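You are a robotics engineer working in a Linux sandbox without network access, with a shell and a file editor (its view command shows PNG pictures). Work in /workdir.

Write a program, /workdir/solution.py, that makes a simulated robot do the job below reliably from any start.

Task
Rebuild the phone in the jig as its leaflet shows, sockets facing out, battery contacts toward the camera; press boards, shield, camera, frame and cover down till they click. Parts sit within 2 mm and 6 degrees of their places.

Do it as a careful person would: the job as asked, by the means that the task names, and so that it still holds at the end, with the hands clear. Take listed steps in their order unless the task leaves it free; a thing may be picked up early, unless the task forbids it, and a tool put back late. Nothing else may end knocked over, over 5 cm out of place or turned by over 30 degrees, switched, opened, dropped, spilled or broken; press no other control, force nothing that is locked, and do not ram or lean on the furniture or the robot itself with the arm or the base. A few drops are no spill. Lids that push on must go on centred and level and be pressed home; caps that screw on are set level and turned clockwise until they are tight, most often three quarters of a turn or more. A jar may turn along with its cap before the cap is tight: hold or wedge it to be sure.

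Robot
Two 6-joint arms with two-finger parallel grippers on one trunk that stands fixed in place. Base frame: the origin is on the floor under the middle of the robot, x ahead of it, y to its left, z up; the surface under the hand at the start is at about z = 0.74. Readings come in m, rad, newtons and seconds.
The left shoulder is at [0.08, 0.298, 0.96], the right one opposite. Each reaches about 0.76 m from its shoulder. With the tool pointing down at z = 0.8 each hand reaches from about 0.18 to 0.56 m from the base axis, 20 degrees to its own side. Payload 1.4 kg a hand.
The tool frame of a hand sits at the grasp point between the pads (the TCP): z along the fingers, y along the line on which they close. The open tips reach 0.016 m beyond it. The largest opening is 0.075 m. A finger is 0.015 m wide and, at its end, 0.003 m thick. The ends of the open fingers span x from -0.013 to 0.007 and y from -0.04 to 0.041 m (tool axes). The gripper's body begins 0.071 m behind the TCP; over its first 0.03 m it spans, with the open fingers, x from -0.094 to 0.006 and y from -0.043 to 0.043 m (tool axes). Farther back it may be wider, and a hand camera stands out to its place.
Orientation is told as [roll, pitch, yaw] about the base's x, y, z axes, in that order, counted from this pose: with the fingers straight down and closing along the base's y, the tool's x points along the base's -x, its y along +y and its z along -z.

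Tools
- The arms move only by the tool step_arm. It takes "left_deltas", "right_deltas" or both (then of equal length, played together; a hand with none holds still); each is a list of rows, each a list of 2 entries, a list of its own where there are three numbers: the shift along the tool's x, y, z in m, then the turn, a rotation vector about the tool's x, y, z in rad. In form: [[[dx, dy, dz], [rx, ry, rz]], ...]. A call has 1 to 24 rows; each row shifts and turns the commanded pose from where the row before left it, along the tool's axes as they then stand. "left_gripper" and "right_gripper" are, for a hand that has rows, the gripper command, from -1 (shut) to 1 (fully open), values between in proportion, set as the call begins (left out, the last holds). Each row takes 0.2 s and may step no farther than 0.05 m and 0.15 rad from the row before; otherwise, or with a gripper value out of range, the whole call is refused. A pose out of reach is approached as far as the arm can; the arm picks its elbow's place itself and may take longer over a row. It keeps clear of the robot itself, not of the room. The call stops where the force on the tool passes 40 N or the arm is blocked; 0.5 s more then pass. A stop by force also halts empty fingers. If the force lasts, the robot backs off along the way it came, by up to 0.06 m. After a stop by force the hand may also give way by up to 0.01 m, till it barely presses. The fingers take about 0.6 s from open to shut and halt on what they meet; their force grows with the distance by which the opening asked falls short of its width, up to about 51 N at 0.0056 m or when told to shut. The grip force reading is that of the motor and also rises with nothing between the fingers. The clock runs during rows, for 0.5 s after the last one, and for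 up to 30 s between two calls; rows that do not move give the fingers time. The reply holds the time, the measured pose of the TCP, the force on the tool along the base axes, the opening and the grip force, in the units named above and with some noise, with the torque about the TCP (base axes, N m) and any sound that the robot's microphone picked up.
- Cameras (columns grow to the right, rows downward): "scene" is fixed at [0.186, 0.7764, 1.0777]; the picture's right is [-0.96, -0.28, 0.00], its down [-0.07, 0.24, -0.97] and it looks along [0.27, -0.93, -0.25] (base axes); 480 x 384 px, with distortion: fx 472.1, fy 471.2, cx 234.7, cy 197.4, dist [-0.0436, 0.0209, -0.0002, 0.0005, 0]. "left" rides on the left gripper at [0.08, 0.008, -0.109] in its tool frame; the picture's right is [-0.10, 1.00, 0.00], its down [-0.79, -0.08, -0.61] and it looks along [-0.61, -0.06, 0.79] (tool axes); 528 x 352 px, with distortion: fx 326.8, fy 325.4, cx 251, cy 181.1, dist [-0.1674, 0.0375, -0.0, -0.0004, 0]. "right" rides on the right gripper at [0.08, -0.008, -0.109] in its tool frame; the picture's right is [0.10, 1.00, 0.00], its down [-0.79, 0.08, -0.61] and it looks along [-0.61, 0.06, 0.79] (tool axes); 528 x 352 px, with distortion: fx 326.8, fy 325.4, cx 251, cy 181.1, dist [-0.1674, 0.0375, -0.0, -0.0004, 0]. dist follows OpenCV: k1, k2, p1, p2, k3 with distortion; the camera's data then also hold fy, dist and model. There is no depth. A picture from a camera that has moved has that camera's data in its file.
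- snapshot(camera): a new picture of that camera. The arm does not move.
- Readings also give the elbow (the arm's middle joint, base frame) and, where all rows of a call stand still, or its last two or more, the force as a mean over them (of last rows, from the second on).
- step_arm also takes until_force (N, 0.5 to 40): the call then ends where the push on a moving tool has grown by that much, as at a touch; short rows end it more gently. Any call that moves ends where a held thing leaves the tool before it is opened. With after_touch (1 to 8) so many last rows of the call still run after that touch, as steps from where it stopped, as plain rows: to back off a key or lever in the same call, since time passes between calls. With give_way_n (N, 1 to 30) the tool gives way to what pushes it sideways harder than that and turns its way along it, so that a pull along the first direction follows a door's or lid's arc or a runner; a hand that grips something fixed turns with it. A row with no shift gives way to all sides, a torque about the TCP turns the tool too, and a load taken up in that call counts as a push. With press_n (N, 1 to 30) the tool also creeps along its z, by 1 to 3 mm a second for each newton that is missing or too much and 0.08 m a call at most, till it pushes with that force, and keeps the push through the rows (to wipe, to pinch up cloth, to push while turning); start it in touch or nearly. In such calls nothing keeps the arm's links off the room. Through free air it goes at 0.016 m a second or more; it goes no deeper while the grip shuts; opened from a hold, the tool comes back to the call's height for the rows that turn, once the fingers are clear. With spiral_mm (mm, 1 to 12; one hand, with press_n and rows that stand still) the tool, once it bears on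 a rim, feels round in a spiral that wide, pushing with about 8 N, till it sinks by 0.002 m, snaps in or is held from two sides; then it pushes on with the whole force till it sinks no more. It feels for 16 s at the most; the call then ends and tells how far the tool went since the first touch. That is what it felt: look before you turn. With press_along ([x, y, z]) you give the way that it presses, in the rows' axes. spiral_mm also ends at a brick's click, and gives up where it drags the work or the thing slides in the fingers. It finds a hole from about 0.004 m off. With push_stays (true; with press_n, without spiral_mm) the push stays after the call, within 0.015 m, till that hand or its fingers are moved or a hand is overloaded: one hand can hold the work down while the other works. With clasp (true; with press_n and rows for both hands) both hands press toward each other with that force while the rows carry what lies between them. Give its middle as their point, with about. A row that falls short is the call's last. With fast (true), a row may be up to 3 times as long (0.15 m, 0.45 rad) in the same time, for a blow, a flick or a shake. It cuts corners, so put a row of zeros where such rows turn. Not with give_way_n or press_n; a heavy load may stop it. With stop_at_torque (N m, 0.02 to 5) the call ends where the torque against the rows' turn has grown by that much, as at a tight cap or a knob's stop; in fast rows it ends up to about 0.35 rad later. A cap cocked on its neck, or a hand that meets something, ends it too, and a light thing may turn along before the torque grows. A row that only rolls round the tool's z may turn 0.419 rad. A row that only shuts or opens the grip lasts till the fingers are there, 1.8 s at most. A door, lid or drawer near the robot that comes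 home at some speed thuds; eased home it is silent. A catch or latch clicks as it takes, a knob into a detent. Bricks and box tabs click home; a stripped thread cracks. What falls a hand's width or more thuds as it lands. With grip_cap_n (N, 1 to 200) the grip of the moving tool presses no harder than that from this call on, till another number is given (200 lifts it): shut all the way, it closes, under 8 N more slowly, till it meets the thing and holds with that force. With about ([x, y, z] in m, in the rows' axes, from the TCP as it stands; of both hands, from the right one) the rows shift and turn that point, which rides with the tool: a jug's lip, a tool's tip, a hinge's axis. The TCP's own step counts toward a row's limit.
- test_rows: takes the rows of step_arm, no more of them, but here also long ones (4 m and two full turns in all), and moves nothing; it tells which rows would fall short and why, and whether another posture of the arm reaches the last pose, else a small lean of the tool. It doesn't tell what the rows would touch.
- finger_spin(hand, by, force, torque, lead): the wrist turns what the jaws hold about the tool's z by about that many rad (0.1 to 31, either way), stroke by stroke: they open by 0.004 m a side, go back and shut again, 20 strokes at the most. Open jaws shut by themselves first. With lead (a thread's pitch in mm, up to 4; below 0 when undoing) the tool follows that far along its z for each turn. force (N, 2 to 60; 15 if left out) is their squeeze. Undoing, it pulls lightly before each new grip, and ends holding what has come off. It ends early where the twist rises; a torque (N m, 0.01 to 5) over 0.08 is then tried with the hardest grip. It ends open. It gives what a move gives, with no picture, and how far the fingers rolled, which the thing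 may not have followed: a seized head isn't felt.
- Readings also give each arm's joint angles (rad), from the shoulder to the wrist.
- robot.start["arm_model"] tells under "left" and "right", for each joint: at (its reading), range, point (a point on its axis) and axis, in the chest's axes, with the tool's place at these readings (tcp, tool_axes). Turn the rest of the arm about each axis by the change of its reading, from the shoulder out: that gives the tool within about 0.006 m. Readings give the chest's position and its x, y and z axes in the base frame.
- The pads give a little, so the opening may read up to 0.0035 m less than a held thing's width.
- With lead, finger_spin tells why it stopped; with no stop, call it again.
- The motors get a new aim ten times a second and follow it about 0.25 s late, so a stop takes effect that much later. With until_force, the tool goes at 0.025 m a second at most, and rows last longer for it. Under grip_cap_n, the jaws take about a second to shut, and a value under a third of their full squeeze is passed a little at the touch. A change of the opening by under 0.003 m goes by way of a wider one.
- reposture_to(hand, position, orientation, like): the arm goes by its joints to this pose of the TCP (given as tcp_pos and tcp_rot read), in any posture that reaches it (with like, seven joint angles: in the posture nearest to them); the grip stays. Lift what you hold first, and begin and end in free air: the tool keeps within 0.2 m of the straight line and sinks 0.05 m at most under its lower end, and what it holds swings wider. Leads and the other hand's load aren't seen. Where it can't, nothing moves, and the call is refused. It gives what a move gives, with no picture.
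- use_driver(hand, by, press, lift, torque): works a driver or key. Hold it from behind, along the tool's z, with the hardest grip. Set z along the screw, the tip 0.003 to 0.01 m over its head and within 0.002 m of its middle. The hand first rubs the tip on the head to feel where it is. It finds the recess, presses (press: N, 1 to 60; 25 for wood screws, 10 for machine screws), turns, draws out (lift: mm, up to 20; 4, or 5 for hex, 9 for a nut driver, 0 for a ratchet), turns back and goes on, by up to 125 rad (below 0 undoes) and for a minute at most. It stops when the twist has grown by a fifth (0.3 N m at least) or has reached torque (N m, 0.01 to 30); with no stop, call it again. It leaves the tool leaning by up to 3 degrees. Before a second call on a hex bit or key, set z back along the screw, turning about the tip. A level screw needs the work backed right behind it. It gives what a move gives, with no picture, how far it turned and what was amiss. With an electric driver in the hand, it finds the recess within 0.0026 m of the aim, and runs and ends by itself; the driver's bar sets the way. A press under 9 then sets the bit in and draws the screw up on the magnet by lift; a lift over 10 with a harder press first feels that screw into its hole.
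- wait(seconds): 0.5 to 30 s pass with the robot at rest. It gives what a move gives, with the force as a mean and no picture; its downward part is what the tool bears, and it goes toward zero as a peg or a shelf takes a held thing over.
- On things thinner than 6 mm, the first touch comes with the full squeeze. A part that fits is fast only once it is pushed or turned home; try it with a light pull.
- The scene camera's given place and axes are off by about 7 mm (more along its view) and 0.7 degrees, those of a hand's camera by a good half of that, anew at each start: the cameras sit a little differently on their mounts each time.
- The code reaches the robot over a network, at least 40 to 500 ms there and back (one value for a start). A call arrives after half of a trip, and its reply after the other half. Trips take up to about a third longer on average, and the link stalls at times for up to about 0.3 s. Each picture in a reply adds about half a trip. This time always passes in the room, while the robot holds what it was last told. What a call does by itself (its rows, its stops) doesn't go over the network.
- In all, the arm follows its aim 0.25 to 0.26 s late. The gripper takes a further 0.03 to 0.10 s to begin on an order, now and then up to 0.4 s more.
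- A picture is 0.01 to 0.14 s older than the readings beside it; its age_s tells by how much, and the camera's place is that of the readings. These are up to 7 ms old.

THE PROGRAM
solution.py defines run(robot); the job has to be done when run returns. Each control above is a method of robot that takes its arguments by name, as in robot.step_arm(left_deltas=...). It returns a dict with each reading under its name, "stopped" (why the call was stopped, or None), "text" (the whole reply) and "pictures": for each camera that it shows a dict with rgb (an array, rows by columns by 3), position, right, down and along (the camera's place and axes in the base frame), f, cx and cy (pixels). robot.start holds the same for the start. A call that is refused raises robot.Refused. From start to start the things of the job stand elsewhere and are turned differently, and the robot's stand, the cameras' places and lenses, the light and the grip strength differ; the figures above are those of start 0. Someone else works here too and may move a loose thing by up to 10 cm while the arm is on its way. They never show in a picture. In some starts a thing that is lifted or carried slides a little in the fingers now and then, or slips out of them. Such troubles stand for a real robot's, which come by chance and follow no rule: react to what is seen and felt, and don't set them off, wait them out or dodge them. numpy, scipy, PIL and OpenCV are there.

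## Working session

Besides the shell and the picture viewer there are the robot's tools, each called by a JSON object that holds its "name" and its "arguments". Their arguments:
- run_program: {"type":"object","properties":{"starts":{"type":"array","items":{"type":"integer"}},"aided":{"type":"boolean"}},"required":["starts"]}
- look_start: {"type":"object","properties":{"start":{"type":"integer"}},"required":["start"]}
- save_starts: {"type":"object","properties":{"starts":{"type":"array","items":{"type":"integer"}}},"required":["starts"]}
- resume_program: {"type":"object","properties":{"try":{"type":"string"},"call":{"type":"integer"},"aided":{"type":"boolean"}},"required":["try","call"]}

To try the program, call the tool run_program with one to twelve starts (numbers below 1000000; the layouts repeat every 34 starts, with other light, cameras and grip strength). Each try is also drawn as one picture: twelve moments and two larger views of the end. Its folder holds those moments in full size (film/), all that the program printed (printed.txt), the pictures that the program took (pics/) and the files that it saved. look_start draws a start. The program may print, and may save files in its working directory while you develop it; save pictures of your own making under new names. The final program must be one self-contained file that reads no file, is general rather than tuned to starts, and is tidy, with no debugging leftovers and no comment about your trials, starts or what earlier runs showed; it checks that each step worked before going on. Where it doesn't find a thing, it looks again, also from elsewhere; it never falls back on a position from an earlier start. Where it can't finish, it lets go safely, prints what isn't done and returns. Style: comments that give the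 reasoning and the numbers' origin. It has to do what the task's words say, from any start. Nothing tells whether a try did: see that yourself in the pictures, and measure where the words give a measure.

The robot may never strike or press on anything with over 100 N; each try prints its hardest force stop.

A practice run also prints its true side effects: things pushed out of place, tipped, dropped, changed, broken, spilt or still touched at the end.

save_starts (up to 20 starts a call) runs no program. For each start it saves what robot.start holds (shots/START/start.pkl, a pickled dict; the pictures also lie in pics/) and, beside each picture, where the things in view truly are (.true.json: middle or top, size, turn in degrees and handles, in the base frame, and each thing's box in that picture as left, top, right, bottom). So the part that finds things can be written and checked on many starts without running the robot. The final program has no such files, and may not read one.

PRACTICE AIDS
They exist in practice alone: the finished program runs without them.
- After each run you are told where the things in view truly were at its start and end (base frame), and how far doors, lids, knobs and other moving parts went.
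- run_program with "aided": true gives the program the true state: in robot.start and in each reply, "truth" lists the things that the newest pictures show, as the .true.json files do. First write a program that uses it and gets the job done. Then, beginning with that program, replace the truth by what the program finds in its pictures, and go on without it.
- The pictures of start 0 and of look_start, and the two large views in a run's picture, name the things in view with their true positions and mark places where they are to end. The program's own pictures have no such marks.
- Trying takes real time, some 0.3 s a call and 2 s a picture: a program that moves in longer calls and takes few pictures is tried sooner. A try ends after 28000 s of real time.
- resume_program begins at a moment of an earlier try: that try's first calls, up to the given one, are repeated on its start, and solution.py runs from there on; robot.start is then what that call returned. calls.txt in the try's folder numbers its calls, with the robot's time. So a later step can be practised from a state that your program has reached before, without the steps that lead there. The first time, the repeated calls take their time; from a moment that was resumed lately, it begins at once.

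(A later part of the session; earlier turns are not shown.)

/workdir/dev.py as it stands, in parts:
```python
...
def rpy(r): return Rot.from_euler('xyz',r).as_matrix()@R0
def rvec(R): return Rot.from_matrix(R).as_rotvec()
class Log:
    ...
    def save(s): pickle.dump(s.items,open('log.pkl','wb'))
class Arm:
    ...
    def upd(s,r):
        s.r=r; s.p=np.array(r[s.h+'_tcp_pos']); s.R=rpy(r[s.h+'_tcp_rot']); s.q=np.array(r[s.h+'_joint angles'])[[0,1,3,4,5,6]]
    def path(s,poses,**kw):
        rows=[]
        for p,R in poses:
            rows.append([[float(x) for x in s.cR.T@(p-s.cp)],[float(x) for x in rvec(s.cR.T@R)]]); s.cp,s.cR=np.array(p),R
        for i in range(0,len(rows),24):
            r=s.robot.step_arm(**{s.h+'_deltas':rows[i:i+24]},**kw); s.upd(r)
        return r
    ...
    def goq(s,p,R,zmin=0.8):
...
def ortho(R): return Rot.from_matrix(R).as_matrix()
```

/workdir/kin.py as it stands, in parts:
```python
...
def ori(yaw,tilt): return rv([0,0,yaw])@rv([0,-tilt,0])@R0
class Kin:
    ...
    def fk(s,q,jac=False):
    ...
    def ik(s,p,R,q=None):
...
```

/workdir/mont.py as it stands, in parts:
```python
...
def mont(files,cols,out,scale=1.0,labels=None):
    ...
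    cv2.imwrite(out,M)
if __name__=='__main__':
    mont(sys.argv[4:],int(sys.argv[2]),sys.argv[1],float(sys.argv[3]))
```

View /workdir/v/a.png

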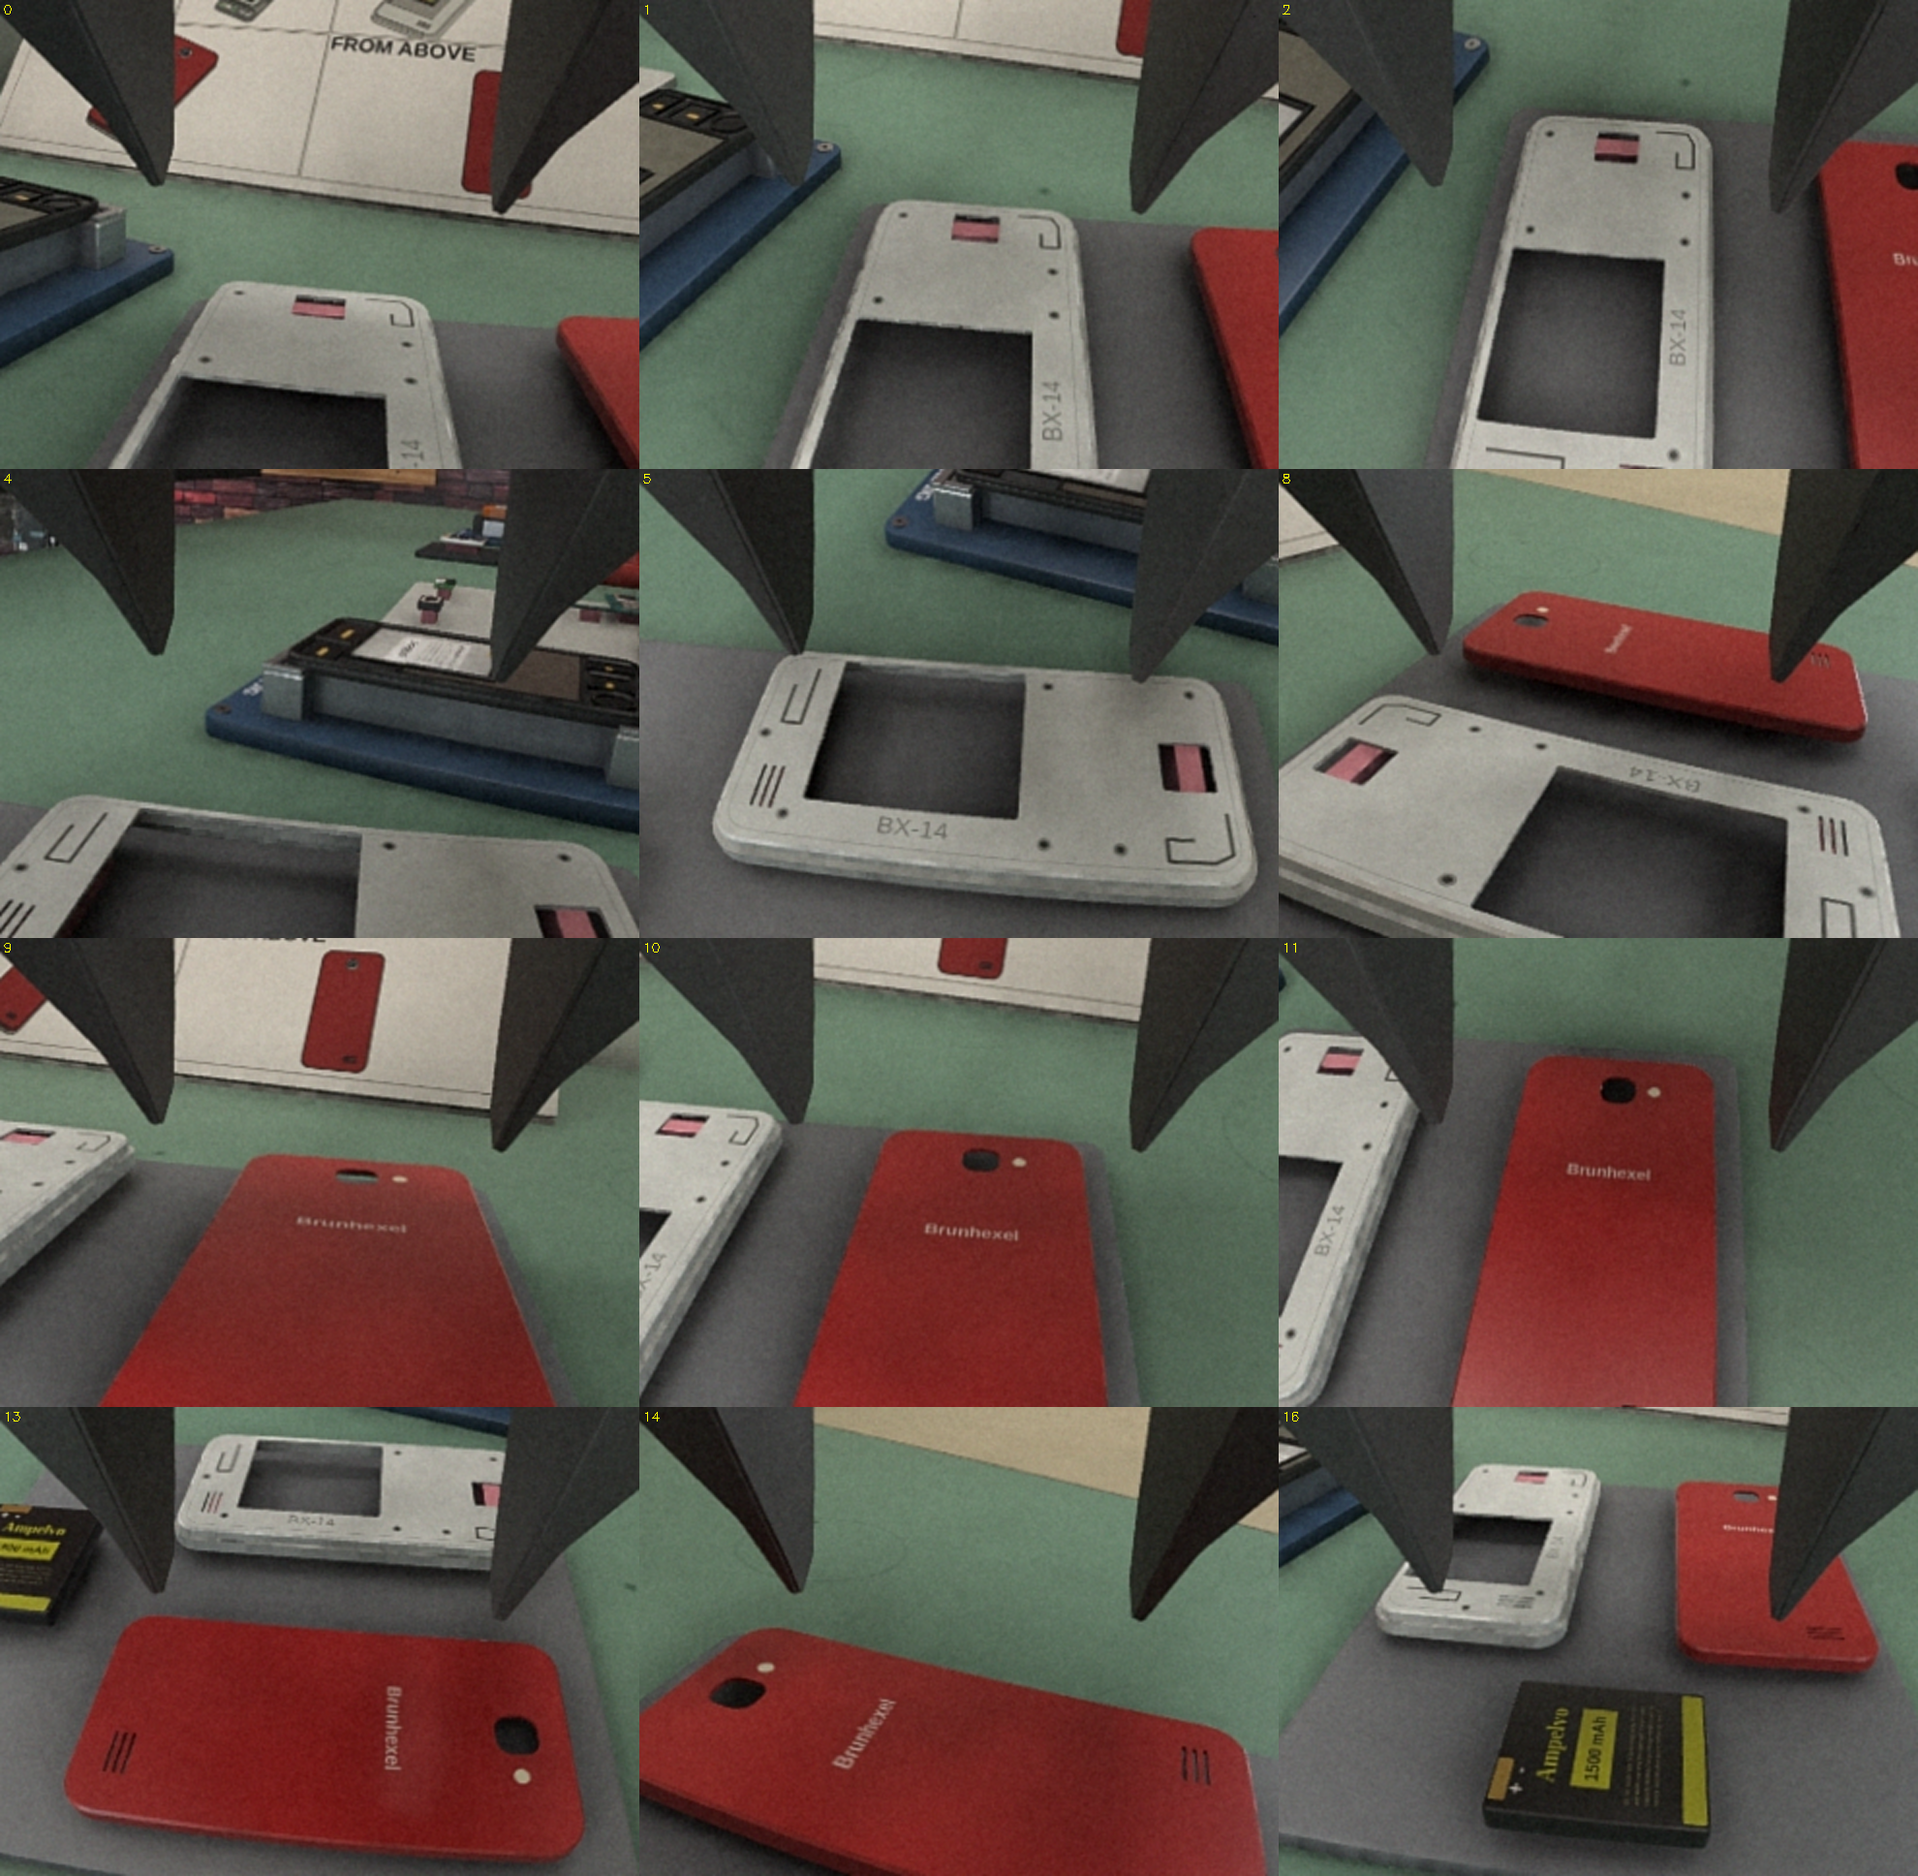

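View /workdir/v/b.png

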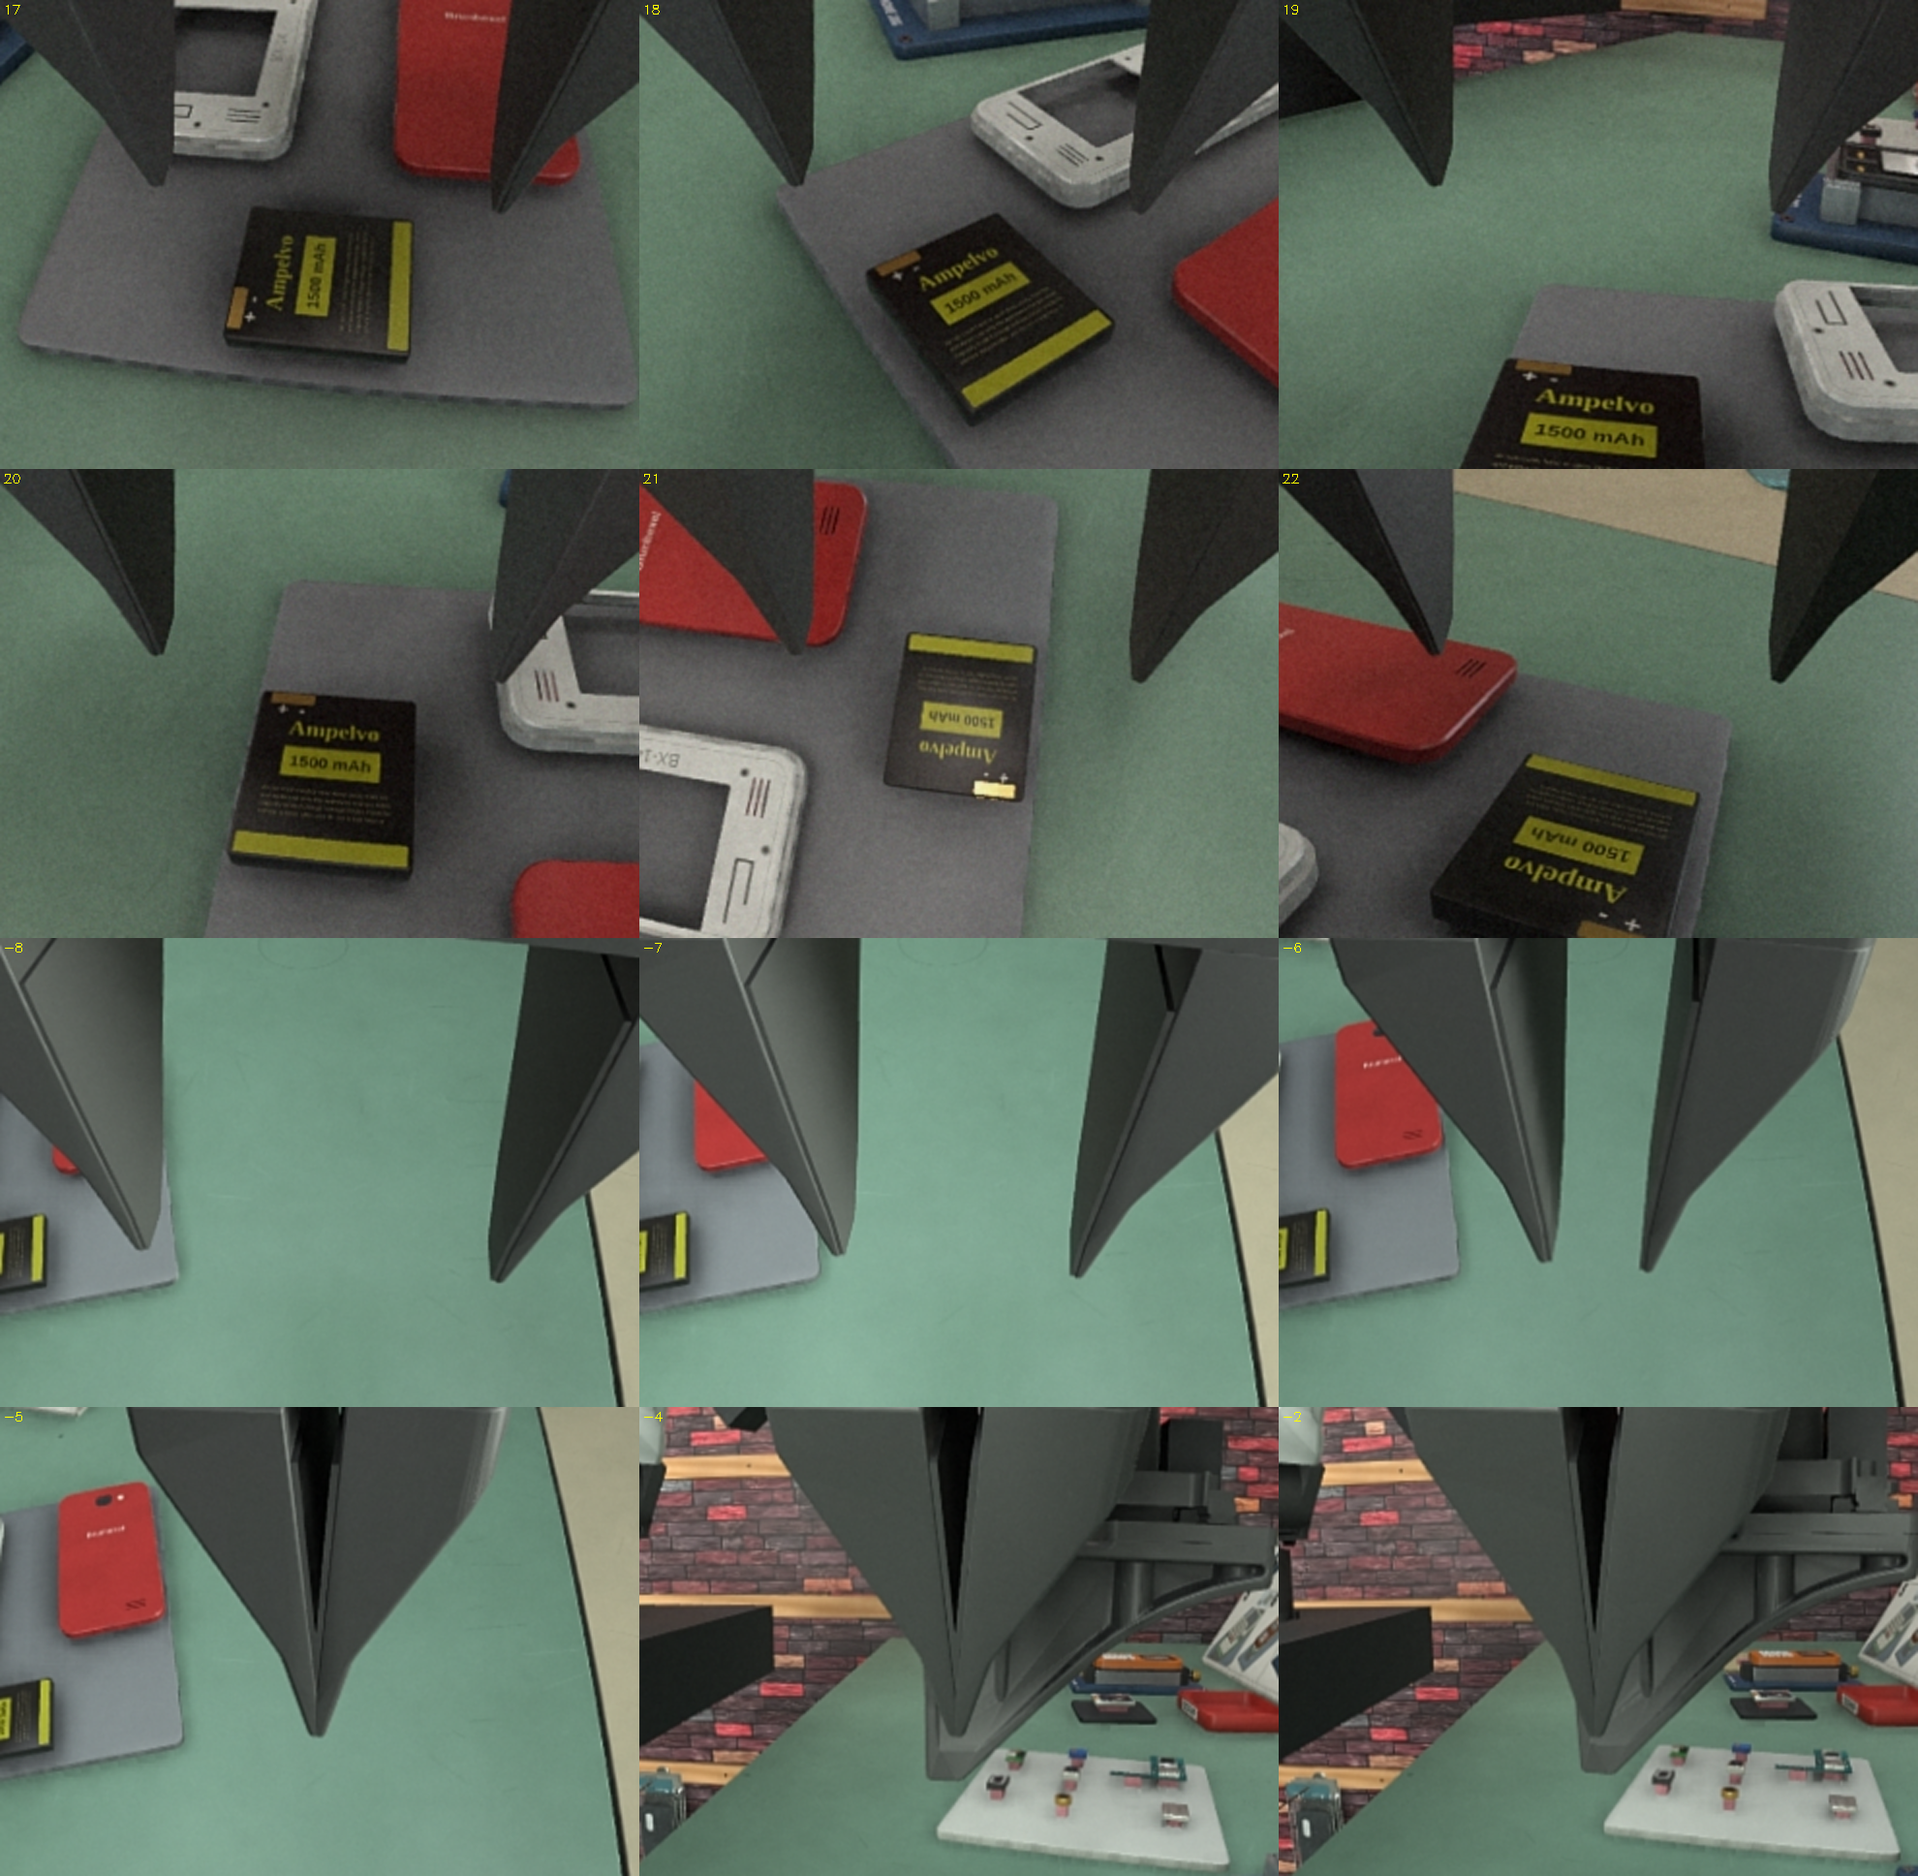

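```bash
cd /workdir; cat > t3.py <<'E'
from dev import *
for f,h in [('runs/006_start0/log.pkl','left'),('runs/007_start28/log.pkl','right')]:
    it=pickle.load(open(f,'rb')); K=Kin(it[0][2],h); E=[]
    for n,kw,r in it:
        if h+'_tcp_pos' in r and n!='snapshot':
            q=np.array(r[h+'_joint angles'])[[0,1,3,4,5,6]]; p,R=K.fk(q)
            E.append(np.r_[(p-r[h+'_tcp_pos'])*1000,1000*rvec(R@rpy(r[h+'_tcp_rot']).T)])
    E=np.array(E); print(E.mean(0).round(2),E.std(0).round(2),np.abs(E).max(0).round(2))
    print([ (n,list(r)) for n,kw,r in it if n=='snapshot'][0])
E
python3 t3.py
cat > solution.py <<'E'
import sys; sys.path.insert(0,'/workdir')
from dev import *
def run(robot):
    robot=Log(robot)
    L=Arm(robot,'left');Rr=Arm(robot,'right')
    Rr.goq([0.2,-0.45,0.95],ori(0,0))
    L.goq([0.56,0.05,0.83],ori(0,0.6))
    q0,_=L.k.ik(L.cp,L.cR,L.q); D=[]
    def cmd(q,n=1):
        t=time.time()
        r=L.path([(lambda a:(a[0],ortho(a[1])))(L.k.fk(q))]*n)
        D.append((q.copy(),L.q.copy(),L.p.copy(),L.R.copy(),r['left_force'],r['t']))
    cmd(q0)
    for j in range(6):
        q=q0.copy()
        for d in [0.03]+[-0.003]*14+[0.003]*14+[-0.03]:
            q[j]+=d; cmd(q)
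    for i in range(5): 
        r=robot.wait(seconds=2); L.upd(r); print(L.p)
    pickle.dump(D,open('fr.pkl','wb'))
    robot.save()
E
```

```text
[ 0.14  0.01 -0.05 -0.05  0.02 -0.07] [0.24 0.26 0.29 0.74 1.15 1.06] [0.55 0.61 0.6  1.71 2.64 2.66]
('snapshot', ['stopped', 'text', 'taken', 'truth', 'pictures'])
[-0.03 -0.01  0.07 -0.16 -0.25  0.13] [0.28 0.27 0.32 0.81 1.12 1.03] [0.59 0.67 0.68 1.87 2.52 2.93]
('snapshot', ['stopped', 'text', 'taken', 'truth', 'pictures'])
```

{"name": "run_program", "arguments": {"starts": [0,5]}}

```text
start 0: the program ran to its end; ended at 178 s after 188 calls; force stops 0; side effects: none; picture: runs/008_start0/film.png
truly, at the start (base frame, m): blue earphone socket middle [0.48, 0.293, 0.756], turned -121.0 degrees; round gold buzzer motor middle [0.431, 0.211, 0.756], turned -121.0 degrees; black ringer speaker middle [0.4, 0.25, 0.756], turned -121.0 degrees; slim black battery middle [0.437, -0.091, 0.757], turned -30.0 degrees; teal logic board middle [0.521, 0.257, 0.756], turned -121.0 degrees; silver shield cover middle [0.494, 0.18, 0.753], turned -121.0 degrees; square camera module middle [0.455, 0.252, 0.758], turned -121.0 degrees; green port board middle [0.433, 0.305, 0.756], turned -121.0 degrees; white middle frame middle [0.549, -0.102, 0.755], turned -120.0 degrees; red back cover middle [0.502, -0.181, 0.755], turned -120.0 degrees; white parts board middle [0.463, 0.238, 0.747], turned -121.0 degrees; cracked display middle [0.453, 0.453, 0.756], turned -90.0 degrees; black spares board middle [0.453, 0.453, 0.747], turned -90.0 degrees; grey parts board middle [0.503, -0.129, 0.749], turned -120.0 degrees; stripped grey chassis middle [0.523, 0.048, 0.767], turned -90.0 degrees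; red scrap tray middle [0.578, 0.438, 0.75], turned -90.0 degrees
truly, at the end (base frame, m): blue earphone socket middle [0.48, 0.293, 0.756], turned -121.0 degrees; round gold buzzer motor middle [0.431, 0.211, 0.756], turned -121.0 degrees; black ringer speaker middle [0.4, 0.25, 0.756], turned -121.0 degrees; slim black battery middle [0.437, -0.091, 0.757], turned -30.0 degrees; teal logic board middle [0.521, 0.257, 0.756], turned -121.0 degrees; silver shield cover middle [0.494, 0.18, 0.753], turned -121.0 degrees; square camera module middle [0.455, 0.252, 0.758], turned -121.0 degrees; green port board middle [0.433, 0.305, 0.756], turned -121.0 degrees; white middle frame middle [0.549, -0.102, 0.755], turned -120.0 degrees; red back cover middle [0.502, -0.181, 0.755], turned -120.0 degrees; stripped grey chassis middle [0.523, 0.048, 0.767], turned -90.0 degrees; grey parts board middle [0.503, -0.129, 0.749], turned -120.0 degrees; white parts board middle [0.463, 0.238, 0.747], turned -121.0 degrees; phone rebuild leaflet middle [0.782, -0.071, 0.873], turned -96.0 degrees; red scrap tray middle [0.578, 0.438, 0.75], turned -90.0 degrees; cracked display middle [0.453, 0.453, 0.756], turned -90.0 degrees
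goq right [ 0.2  -0.45  0.95] err [-0.1  0.   0.3] [-0.11  0.8  -0.34] None [3.4, -1.8, 2.3] 1.4 []
goq left [0.56 0.05 0.83] err [-1.7  2.2  4.6] [-0.09  0.29 -0.35] None [1.1, 0.0, 0.0] 4.3 []
[0.5595 0.051  0.829 ]
[0.5596 0.051  0.8291]
[0.5597 0.051  0.8292]
[0.5596 0.0506 0.8293]
[0.5597 0.0506 0.8294]

start 5: the program ran to its end; ended at 179 s after 188 calls; force stops 0; side effects: none; picture: runs/008_start5/film.png
truly, at the start (base frame, m): blue earphone socket middle [0.546, 0.3, 0.756], turned -123.0 degrees; round gold buzzer motor middle [0.494, 0.219, 0.756], turned -123.0 degrees; black ringer speaker middle [0.465, 0.259, 0.756], turned -123.0 degrees; slim black battery middle [0.504, -0.107, 0.757], turned -30.0 degrees; teal logic board middle [0.585, 0.262, 0.756], turned -123.0 degrees; silver shield cover middle [0.556, 0.186, 0.753], turned -123.0 degrees; square camera module middle [0.52, 0.26, 0.758], turned -123.0 degrees; green port board middle [0.5, 0.313, 0.756], turned -123.0 degrees; white middle frame middle [0.616, -0.119, 0.755], turned -120.0 degrees; red back cover middle [0.568, -0.198, 0.755], turned -120.0 degrees; white parts board middle [0.527, 0.245, 0.747], turned -123.0 degrees; cracked display middle [0.503, 0.453, 0.756], turned -90.0 degrees; black spares board middle [0.503, 0.453, 0.747], turned -90.0 degrees; stripped grey chassis middle [0.573, 0.048, 0.767], turned -90.0 degrees; grey parts board middle [0.569, -0.145, 0.749], turned -120.0 degrees
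truly, at the end (base frame, m): blue earphone socket middle [0.546, 0.3, 0.756], turned -123.0 degrees; round gold buzzer motor middle [0.494, 0.219, 0.756], turned -123.0 degrees; black ringer speaker middle [0.465, 0.259, 0.756], turned -123.0 degrees; slim black battery middle [0.504, -0.107, 0.757], turned -30.0 degrees; teal logic board middle [0.585, 0.262, 0.756], turned -123.0 degrees; silver shield cover middle [0.556, 0.186, 0.753], turned -123.0 degrees; square camera module middle [0.52, 0.26, 0.758], turned -123.0 degrees; green port board middle [0.5, 0.313, 0.756], turned -123.0 degrees; white middle frame middle [0.616, -0.119, 0.755], turned -120.0 degrees; red back cover middle [0.568, -0.198, 0.755], turned -120.0 degrees; stripped grey chassis middle [0.573, 0.048, 0.767], turned -90.0 degrees; grey parts board middle [0.569, -0.145, 0.749], turned -120.0 degrees; white parts board middle [0.527, 0.245, 0.747], turned -123.0 degrees; phone rebuild leaflet middle [0.846, 0.112, 0.873], turned -99.0 degrees; red scrap tray middle [0.628, 0.438, 0.75], turned -90.0 degrees; cracked display middle [0.503, 0.453, 0.756], turned -90.0 degrees
goq right [ 0.2  -0.45  0.95] err [ 1.4 -0.3  1.7] [-0.11  0.69 -0.23] None [3.4, -1.1, 2.2] 1.4 []
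goq left [0.56 0.05 0.83] err [-3.9  2.   3.2] [-0.14  0.34 -0.33] None [-2.8, 2.1, 1.2] 4.2 []
[0.5589 0.0504 0.8268]
[0.559  0.0504 0.827 ]
[0.5591 0.0499 0.8271]
[0.5592 0.0499 0.8272]
[0.5592 0.0499 0.8273]
```

```bash
cd /workdir; python3 -c "import matplotlib; print(matplotlib.__version__)"; python3 -c "import numba" ; python3 -c "import torch"; which gcc cc; cat > t4.py <<'E'
from dev import *
import cv2
def plot(series,w=320,h=260,title=''):
    im=np.full((h,w,3),255,np.uint8)
    A=np.vstack([np.array(s) for s in series]); lo=A.min(0);hi=A.max(0)+1e-9
    for k,s in enumerate(series):
        p=((np.array(s)-lo)/(hi-lo)*[w-30,-(h-40)]+[15,h-10]).astype(int)
        cv2.polylines(im,[p],False,[(255,0,0),(0,0,255),(0,160,0),(0,0,0)][k%4],1)
        for x in p: cv2.circle(im,tuple(x),2,[(255,0,0),(0,0,255),(0,160,0),(0,0,0)][k%4],-1)
    cv2.putText(im,f'{title} x {lo[0]:.1f}..{hi[0]:.1f} y {lo[1]:.1f}..{hi[1]:.1f}',(2,12),0,0.4,(0,0,0),1)
    return im
if __name__=='__main__':
  from mont import mont
  ims=[]
  for s in [0,5]:
    D=pickle.load(open(f'runs/008_start{s}/fr.pkl','rb')); it=pickle.load(open(f'runs/008_start{s}/log.pkl','rb')); K=Kin(it[0][2],'left')
    Q=[]
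    for qc,q,p,R,f,t in D:
        pc,Rc,J=K.fk(q,True); W=np.r_[[1/7e-5]*3,[1/6e-4]*3]
        A=np.vstack([J*W[:,None],np.eye(6)/6e-4]); b=np.r_[np.r_[p-pc,rvec(R@Rc.T)]*W,np.zeros(6)]
        Q.append(q+np.linalg.lstsq(A,b,rcond=None)[0])
    Q=np.array(Q);C=np.array([d[0] for d in D]); print(C[0])
    for j in range(6):
        sl=slice(1+30*j,31+30*j)
        ims.append(plot([np.c_[C[sl,j]-C[0,j],Q[sl,j]-C[0,j]]*1000],title=f'j{j}'))
    print(np.round((Q-C)[::10]*1000,1))
  mont(ims,6,'v/a.png',1,['']*12)
E
python3 t4.py
```

```text
[0.5143805  0.90272175 1.18048303 0.52124005 1.85224087 0.43644132]
[[ -3.7 -14.6   7.    4.1  -7.4  -5.5]
 [  4.4  -9.4   1.7   0.8  -1.8  -2.9]
 [ -2.5  -7.9  -0.    2.5  -0.1  -3.2]
 [  5.9  -8.   -0.6   5.1  -0.4  -1.8]
 [  1.6  16.4  -8.8  10.4  -0.6  -1.4]
 [  2.   12.5  -1.5   1.7  -0.1  -1.1]
 [  0.5  14.    1.8   7.8  -0.6  -1.5]
 [  3.3   7.5  -3.1  10.4   0.   -0.6]
 [ -0.1   6.1   0.2   4.3  -1.7  -1. ]
 [  0.1   5.1   8.3   4.   -1.3  -1.2]
 [  0.3   5.6  -2.7   6.9  -1.7  -0.9]
 [ -0.7   5.4   5.1  -6.   -2.5  -1.6]
 [  0.8   4.3  -4.2  17.2  -0.4  -1. ]
 [  0.4   4.2  -4.2   6.4   7.2  -0.9]
 [  0.2   4.2  -4.4   3.1  -4.9  -0.2]
 [  0.3   4.3   1.   -6.5   6.6  -0.3]
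 [  1.    2.9   2.   -2.4   6.3  14.3]
 [  0.6   3.2  -0.    0.9   4.6  -4.1]
 [ -1.2   2.7  -2.2   6.2   4.4   6.6]]
[0.51410208 0.90361966 1.17937412 0.52137792 1.85222253 0.43624265]
[[ -1.6 -21.1  23.1   0.3  -7.3  -3.6]
 [  6.2  -9.6   0.8   3.5   0.9  -0. ]
 [ -1.8  -8.9  -0.7   4.1   1.8  -0. ]
 [  9.5  -7.3  -3.4   3.5   1.9  -1.5]
 [  0.7  12.4  -4.3   4.9   1.2  -0.6]
 [  0.8   9.1   0.5  -1.9   1.2  -0.8]
 [  1.5  11.8   4.2  -2.7  -0.8  -0.6]
 [  0.1  12.    2.7  -6.5  -0.1  -0.6]
 [ -0.4  11.5   2.2  -6.7  -2.6  -0.6]
 [ -0.4  12.    2.6   3.4  -2.5  -0.7]
 [ -0.2   9.1   7.4  -7.4  -2.5  -1.2]
 [ -0.5   9.4   5.4   0.4  -2.6  -1.2]
 [ -0.2   9.1   4.5  12.   -2.2  -1.4]
 [  1.4   8.    3.    3.5  13.7  -0.4]
 [ -0.1   7.5   1.9   3.4  -2.7  -0.4]
 [  0.8   6.7   0.5   5.2   9.9   1.3]
 [  0.3   6.6  -0.7   5.6   6.8  11.4]
 [  1.3   6.3   0.9  -3.2   4.6  -3.2]
 [ -0.6   5.4   1.3   1.1   1.2   5.7]]Traceback (most recent call last):
  File "<string>", line 1, in <module>
    import matplotlib; print(matplotlib.__version__)
    ^^^^^^^^^^^^^^^^^
ModuleNotFoundError: No module named 'matplotlib'
Traceback (most recent call last):
  File "<string>", line 1, in <module>
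    import numba
ModuleNotFoundError: No module named 'numba'
Traceback (most recent call last):
  File "<string>", line 1, in <module>
    import torch
ModuleNotFoundError: No module named 'torch'
which: no gcc in (/usr/local/sbin:/usr/local/bin:/usr/sbin:/usr/bin:/sbin:/bin)
which: no cc in (/usr/local/sbin:/usr/local/bin:/usr/sbin:/usr/bin:/sbin:/bin)
```

View /workdir/v/a.png

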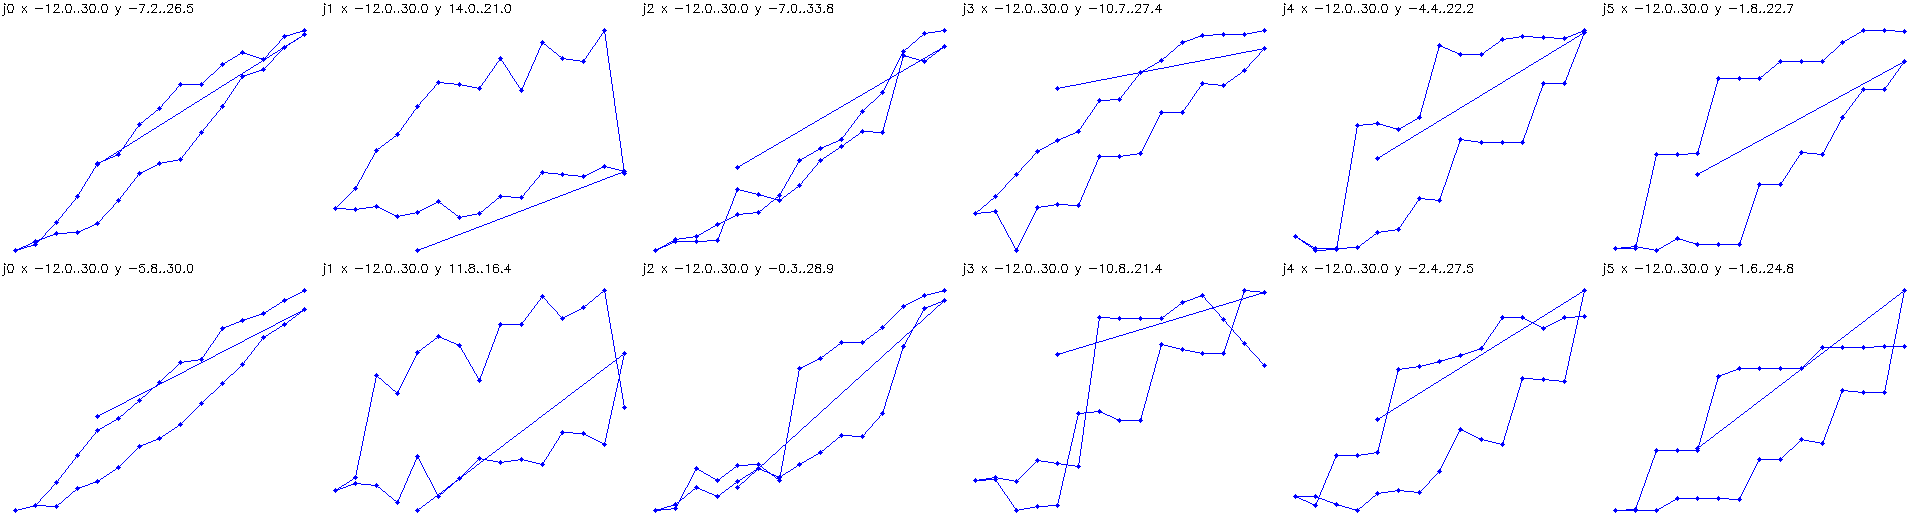

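```bash
cd /workdir; cat > t5.py <<'E'
from dev import *
import sys
np.set_printoptions(linewidth=200,suppress=True,formatter={'float':lambda x:f'{x:6.1f}'})
def qest(K,q,p,R):
    pc,Rc,J=K.fk(q,True); W=np.r_[[1/7e-5]*3,[1/6e-4]*3]
    A=np.vstack([J*W[:,None],np.eye(6)/6e-4]); b=np.r_[np.r_[p-pc,rvec(R@Rc.T)]*W,np.zeros(6)]
    return q+np.linalg.lstsq(A,b,rcond=None)[0]
if __name__=='__main__':
  s=0
  D=pickle.load(open(f'runs/008_start{s}/fr.pkl','rb')); it=pickle.load(open(f'runs/008_start{s}/log.pkl','rb')); K=Kin(it[0][2],'left')
  C0=D[0][0]
  for i,(qc,q,p,R,f,t) in enumerate(D[:122]):
    Q=qest(K,q,p,R); pc,Rc=K.fk(qc)
    if i%2==1 or i>90: print(f'{i:3d}',f'{(qc-C0).sum()*1000:5.0f}',(Q-C0)*1000,(p-pc)*1000,np.array(f))
E
python3 t5.py
```

```text
  1    30 [  26.5   -9.5    0.6    6.8   -6.7   -3.6] [  -0.1    1.2    4.2] [  -0.5    0.9   -0.1]
  3    24 [  22.0   -9.4    0.3    6.7   -7.6   -5.6] [  -0.5    0.3    4.2] [  -1.0    1.2    0.1]
  5    18 [  21.3   -9.4    0.4    1.7   -5.6   -4.9] [  -0.7   -2.5    4.7] [   0.7    0.2    1.4]
  7    12 [  18.1   -9.7    1.2    0.8   -2.3   -2.2] [  -1.2   -3.6    4.7] [   0.6   -0.1    0.4]
  9     6 [  12.1   -9.1    1.3    0.5   -2.1   -3.6] [  -1.1   -3.5    4.4] [   0.0   -0.6    1.5]
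 11     0 [   6.0   -9.3    1.3    0.7   -1.8   -2.7] [  -1.1   -3.5    4.5] [  -0.2   -0.5    1.1]
 13    -6 [  -3.0   -8.7   -0.2    2.4   -2.4   -3.9] [  -0.4   -2.0    4.5] [   2.4   -2.5    1.0]
 15   -12 [  -7.2   -8.5    0.7    1.8   -0.2   -3.5] [  -0.8   -2.5    4.2] [  -1.3    1.2   -0.2]
 17    -6 [  -4.6   -8.2   -0.4    2.6    0.0   -2.8] [   0.1   -0.8    4.3] [  -2.2    0.8    0.0]
 19     0 [  -3.1   -7.9   -0.8    2.6   -3.8   -2.0] [   1.1    0.7    4.2] [  -2.2    1.0   -0.5]
 21     6 [   4.5   -7.5   -0.4    2.6   -1.2   -1.7] [   0.7    0.4    3.9] [  -1.2    1.1    0.2]
 23    12 [   6.7   -7.4    3.4   -2.5   -0.7   -1.8] [   1.7    2.4    3.1] [  -2.4    1.4    0.0]
 25    18 [  14.8   -8.0    2.0    1.1   -0.8   -0.6] [   0.9    1.5    3.5] [   0.5    0.6   -0.9]
 27    24 [  20.4   -6.6   -4.1   10.0   -0.4   -0.5] [   0.7    1.8    4.0] [   2.3   -1.8   -1.7]
 29    30 [  25.9   -5.9   -4.0    8.0   -0.1    0.2] [   1.1    2.0    3.8] [  -0.2   -0.3   -0.1]
 31    30 [   3.5   16.4   -0.5    2.8   -0.3   -0.8] [   0.3   -2.4    7.2] [  -6.7    5.0    0.2]
 33    24 [   2.9   20.0   -5.0    3.1   -0.9   -1.2] [   0.4   -2.1    3.5] [   1.9   -1.7    0.7]
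 35    18 [   3.5   20.6   -5.5    7.4    0.4    0.2] [  -1.2   -1.5   -0.2] [  -6.1    3.7    1.0]
 37    12 [   2.7   20.1   -1.0   -4.5   -0.3   -0.8] [  -0.5   -1.5   -3.7] [  -0.6   -0.4   -0.1]
 39     6 [   2.2   19.3   -8.9   11.2   -0.5   -0.6] [  -2.1   -0.3   -5.2] [  -2.4    1.3   -0.7]
 41     0 [   1.8   18.6   -4.5   -0.7    0.2   -0.6] [  -1.3   -0.3   -8.4] [   0.4   -1.2   -0.3]
 43    -6 [   1.8   17.2   -4.2    4.1    0.0   -1.4] [  -2.9    0.6  -11.4] [  -0.4    0.3   -1.4]
 45   -12 [   1.6   15.3   -5.1    4.2   -0.4   -1.9] [  -3.0    0.7  -13.4] [   1.1   -0.6   -1.2]
 47    -6 [   1.4   15.4   -5.7    2.5    0.6   -1.4] [  -1.8    0.3   -9.8] [   4.2   -2.4   -0.9]
 49     0 [   1.9   15.2   -2.5    2.8   -0.5   -1.1] [  -2.2   -0.0   -7.6] [   4.0   -2.0   -0.7]
 51     6 [   2.1   15.0    1.7   -3.8   -0.2   -1.0] [  -1.3   -0.6   -5.1] [   4.3   -2.1    0.2]
 53    12 [   2.8   15.7   -0.1    6.7    0.4   -0.2] [  -2.5   -0.3   -2.5] [  -2.6    0.7    1.2]
 55    18 [   1.6   16.4   -0.6    1.2    0.3   -0.6] [  -0.3   -0.8    1.0] [  -0.8    0.3    0.5]
 57    24 [   0.8   16.3    1.7    3.3   -0.7   -1.3] [  -0.4   -0.3    3.3] [  -3.1    2.7    0.5]
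 59    30 [   1.0   16.5    1.7   -0.8   -0.1   -1.3] [   1.1   -1.2    6.8] [   2.0   -1.4    1.2]
 61    30 [   2.4    9.1   33.8   -6.3   -0.8   -1.5] [  -1.5   -0.7   -5.5] [   0.1   -0.3   -0.2]
 63    24 [   1.1    8.4   29.8   -1.0   -0.8   -0.6] [  -2.7    0.7   -6.2] [  -2.1    0.4   -1.1]
 65    18 [   0.8    8.5   18.6    5.7   -0.5   -1.0] [  -2.6    0.9   -5.2] [  -1.7    1.2   -0.8]
 67    12 [   0.5    8.2   11.7    7.8   -0.3   -1.0] [  -2.6    1.2   -4.9] [  -3.0    1.4   -0.9]
 69     6 [   0.8    6.7    3.2   10.1    0.1   -1.4] [  -2.3    0.8   -3.5] [   3.9   -2.3   -1.0]
 71     0 [   0.2    7.7   -0.5   10.8   -0.6   -1.1] [  -3.0    1.5   -4.9] [  -2.4    1.8    0.0]
 73    -6 [   2.3    7.7   -4.6    7.4   -0.8   -0.8] [  -3.3    0.4   -5.3] [  -3.3    2.6    0.0]
 75   -12 [  -0.3    6.5   -7.0   -7.9   -0.6   -1.2] [  -0.4    0.3   -4.5] [   0.2   -0.7   -1.3]
 77    -6 [   0.1    5.8   -5.4   -4.0   -1.3   -1.3] [  -0.1   -0.1   -3.0] [   3.7   -2.5    0.5]
 79     0 [   0.5    6.9    4.2   -5.1   -0.7   -1.4] [  -1.0    0.2   -4.7] [   3.7   -1.7   -0.3]
 81     6 [   0.2    7.1    2.1    3.9   -1.8   -0.9] [  -0.8    0.0   -2.9] [   1.2   -0.6    0.3]
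 83    12 [   0.7    7.1    9.5    0.8   -1.8   -1.0] [  -0.7   -0.3   -3.0] [   0.4    0.3   -0.2]
 85    18 [  -0.2    6.8   15.0   -1.8   -2.4   -0.9] [   0.2   -0.4   -2.6] [   5.1   -3.0    0.8]
 87    24 [   0.4    7.7   29.0    0.5   -1.8   -0.9] [  -2.6    0.9   -5.7] [  -3.9    1.9   -0.3]
 89    30 [   0.1    7.4   30.7   -2.9   -1.9   -0.5] [  -0.7   -0.0   -3.9] [   2.8   -2.2    0.5]
 91    30 [   0.8    5.6    3.5   27.4   -2.7   -0.9] [  -1.5   -0.2   -4.0] [   3.1   -1.4   -1.4]
 92    27 [   0.6    5.8    4.3   26.7   -2.3   -1.4] [  -2.1    0.4   -4.5] [  -0.3   -0.1   -0.8]
 93    24 [   0.9    6.2    3.3   26.7   -2.3   -1.4] [  -2.6    0.5   -4.7] [  -0.7    0.2   -1.5]
 94    21 [   0.2    5.8    1.5   26.4   -1.6   -1.1] [  -2.4    1.0   -4.1] [  -3.3    2.0   -0.3]
 95    18 [  -0.1    5.6    2.0   25.3   -1.5   -1.4] [  -2.8    1.4   -4.3] [  -1.6    1.2   -1.0]
 96    15 [  -0.0    5.0   -4.0   22.2   -2.3   -1.4] [  -1.1    0.3   -2.0] [   5.4   -2.7    0.3]
 97    12 [   0.7    5.8   -3.9   20.1   -1.8   -1.2] [  -1.6    0.2   -2.6] [   0.0    1.0   -1.0]
 98     9 [   0.3    5.0   -4.0   15.4   -1.9   -1.3] [  -1.0    0.1   -1.9] [   2.0   -1.7   -0.7]
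 99     6 [   0.3    5.2   -4.0   15.3   -1.9   -1.3] [  -1.6    0.4   -2.3] [   1.7   -0.5   -0.1]
100     3 [   0.3    5.6   -2.7    9.9   -1.7   -0.9] [  -1.5    0.4   -2.7] [  -0.2    0.1   -0.1]
101     0 [   2.8    4.7   -2.2    8.2   -1.0   -0.5] [  -2.4   -0.6   -2.5] [   4.5   -1.6   -1.2]
102    -3 [  -0.3    4.8   -1.6    6.4   -1.7   -1.7] [  -2.1    1.1   -2.9] [  -0.8    0.9    0.3]
103    -6 [  -0.4    5.5   -2.5    2.3   -0.9   -1.4] [  -1.6    1.1   -2.9] [   1.8   -1.1    0.8]
104    -9 [   1.7    5.2   -2.4   -1.5   -0.9   -1.0] [  -2.0   -0.1   -2.7] [   0.2    0.1   -0.7]
105   -12 [  -0.2    4.6   -2.5   -4.3   -0.8   -1.1] [  -1.5    0.8   -2.4] [   3.2   -2.4   -0.3]
106    -9 [  -0.5    5.0   -2.6   -4.0   -1.3   -1.1] [  -0.9    0.6   -2.3] [   0.3   -1.8   -0.1]
107    -6 [   0.1    5.3    5.1  -10.7   -0.3   -1.2] [  -1.1    0.6   -4.1] [   2.9   -2.0    0.3]
108    -3 [  -0.5    5.3    6.4   -3.2   -1.7   -0.9] [  -2.2    1.2   -5.0] [  -0.7    0.4    0.3]
109     0 [  -1.4    5.5    5.2   -2.8   -2.5   -1.5] [  -1.3    1.2   -4.5] [  -1.9    1.4   -1.1]
110     3 [  -0.7    5.4    5.1   -3.0   -2.5   -1.6] [  -0.8    0.5   -4.1] [   2.5   -1.0   -0.8]
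111     6 [  -0.0    4.7    6.0    5.6   -1.9   -1.4] [  -2.1    0.9   -4.5] [  -1.8    1.3   -0.9]
112     9 [  -0.6    4.7    6.0    5.6   -2.2   -1.6] [  -1.4    0.8   -4.2] [  -0.9    1.4   -1.1]
113    12 [  -0.1    4.6    4.9    6.0   -1.4   -1.6] [  -0.7    0.3   -3.6] [   4.6   -2.7   -0.5]
114    15 [  -0.5    5.2    5.3   13.2   -2.6   -1.5] [  -1.7    0.8   -4.4] [  -2.6    2.0   -0.5]
115    18 [  -0.1    4.9    4.9   13.2   -2.3   -1.4] [  -1.1    0.3   -3.9] [  -0.5    0.5   -0.5]
116    21 [   0.0    5.3    4.6   18.2   -2.0   -1.5] [  -1.4    0.5   -4.1] [  -2.8    1.4   -0.4]
117    24 [   0.3    4.9    4.7   17.9   -1.6   -1.5] [  -0.8    0.0   -3.7] [   0.0    0.1   -0.6]
118    27 [   2.4    5.0    4.5   20.5   -2.0   -0.6] [  -1.2   -1.2   -3.6] [  -6.2    3.0   -1.0]
119    30 [  -0.6    5.1    3.3   24.2   -2.5   -2.1] [  -0.4    0.2   -3.4] [   0.5   -0.6    0.0]
120     0 [   0.8    4.3   -4.2   17.2   -0.4   -1.0] [  -3.1    1.2   -2.4] [   1.5   -1.1   -0.2]
121    30 [   0.8    4.4   -4.3   11.6   22.2   -0.3] [  -2.4   -0.6   -2.1] [  -2.0    1.0   -0.1]
```

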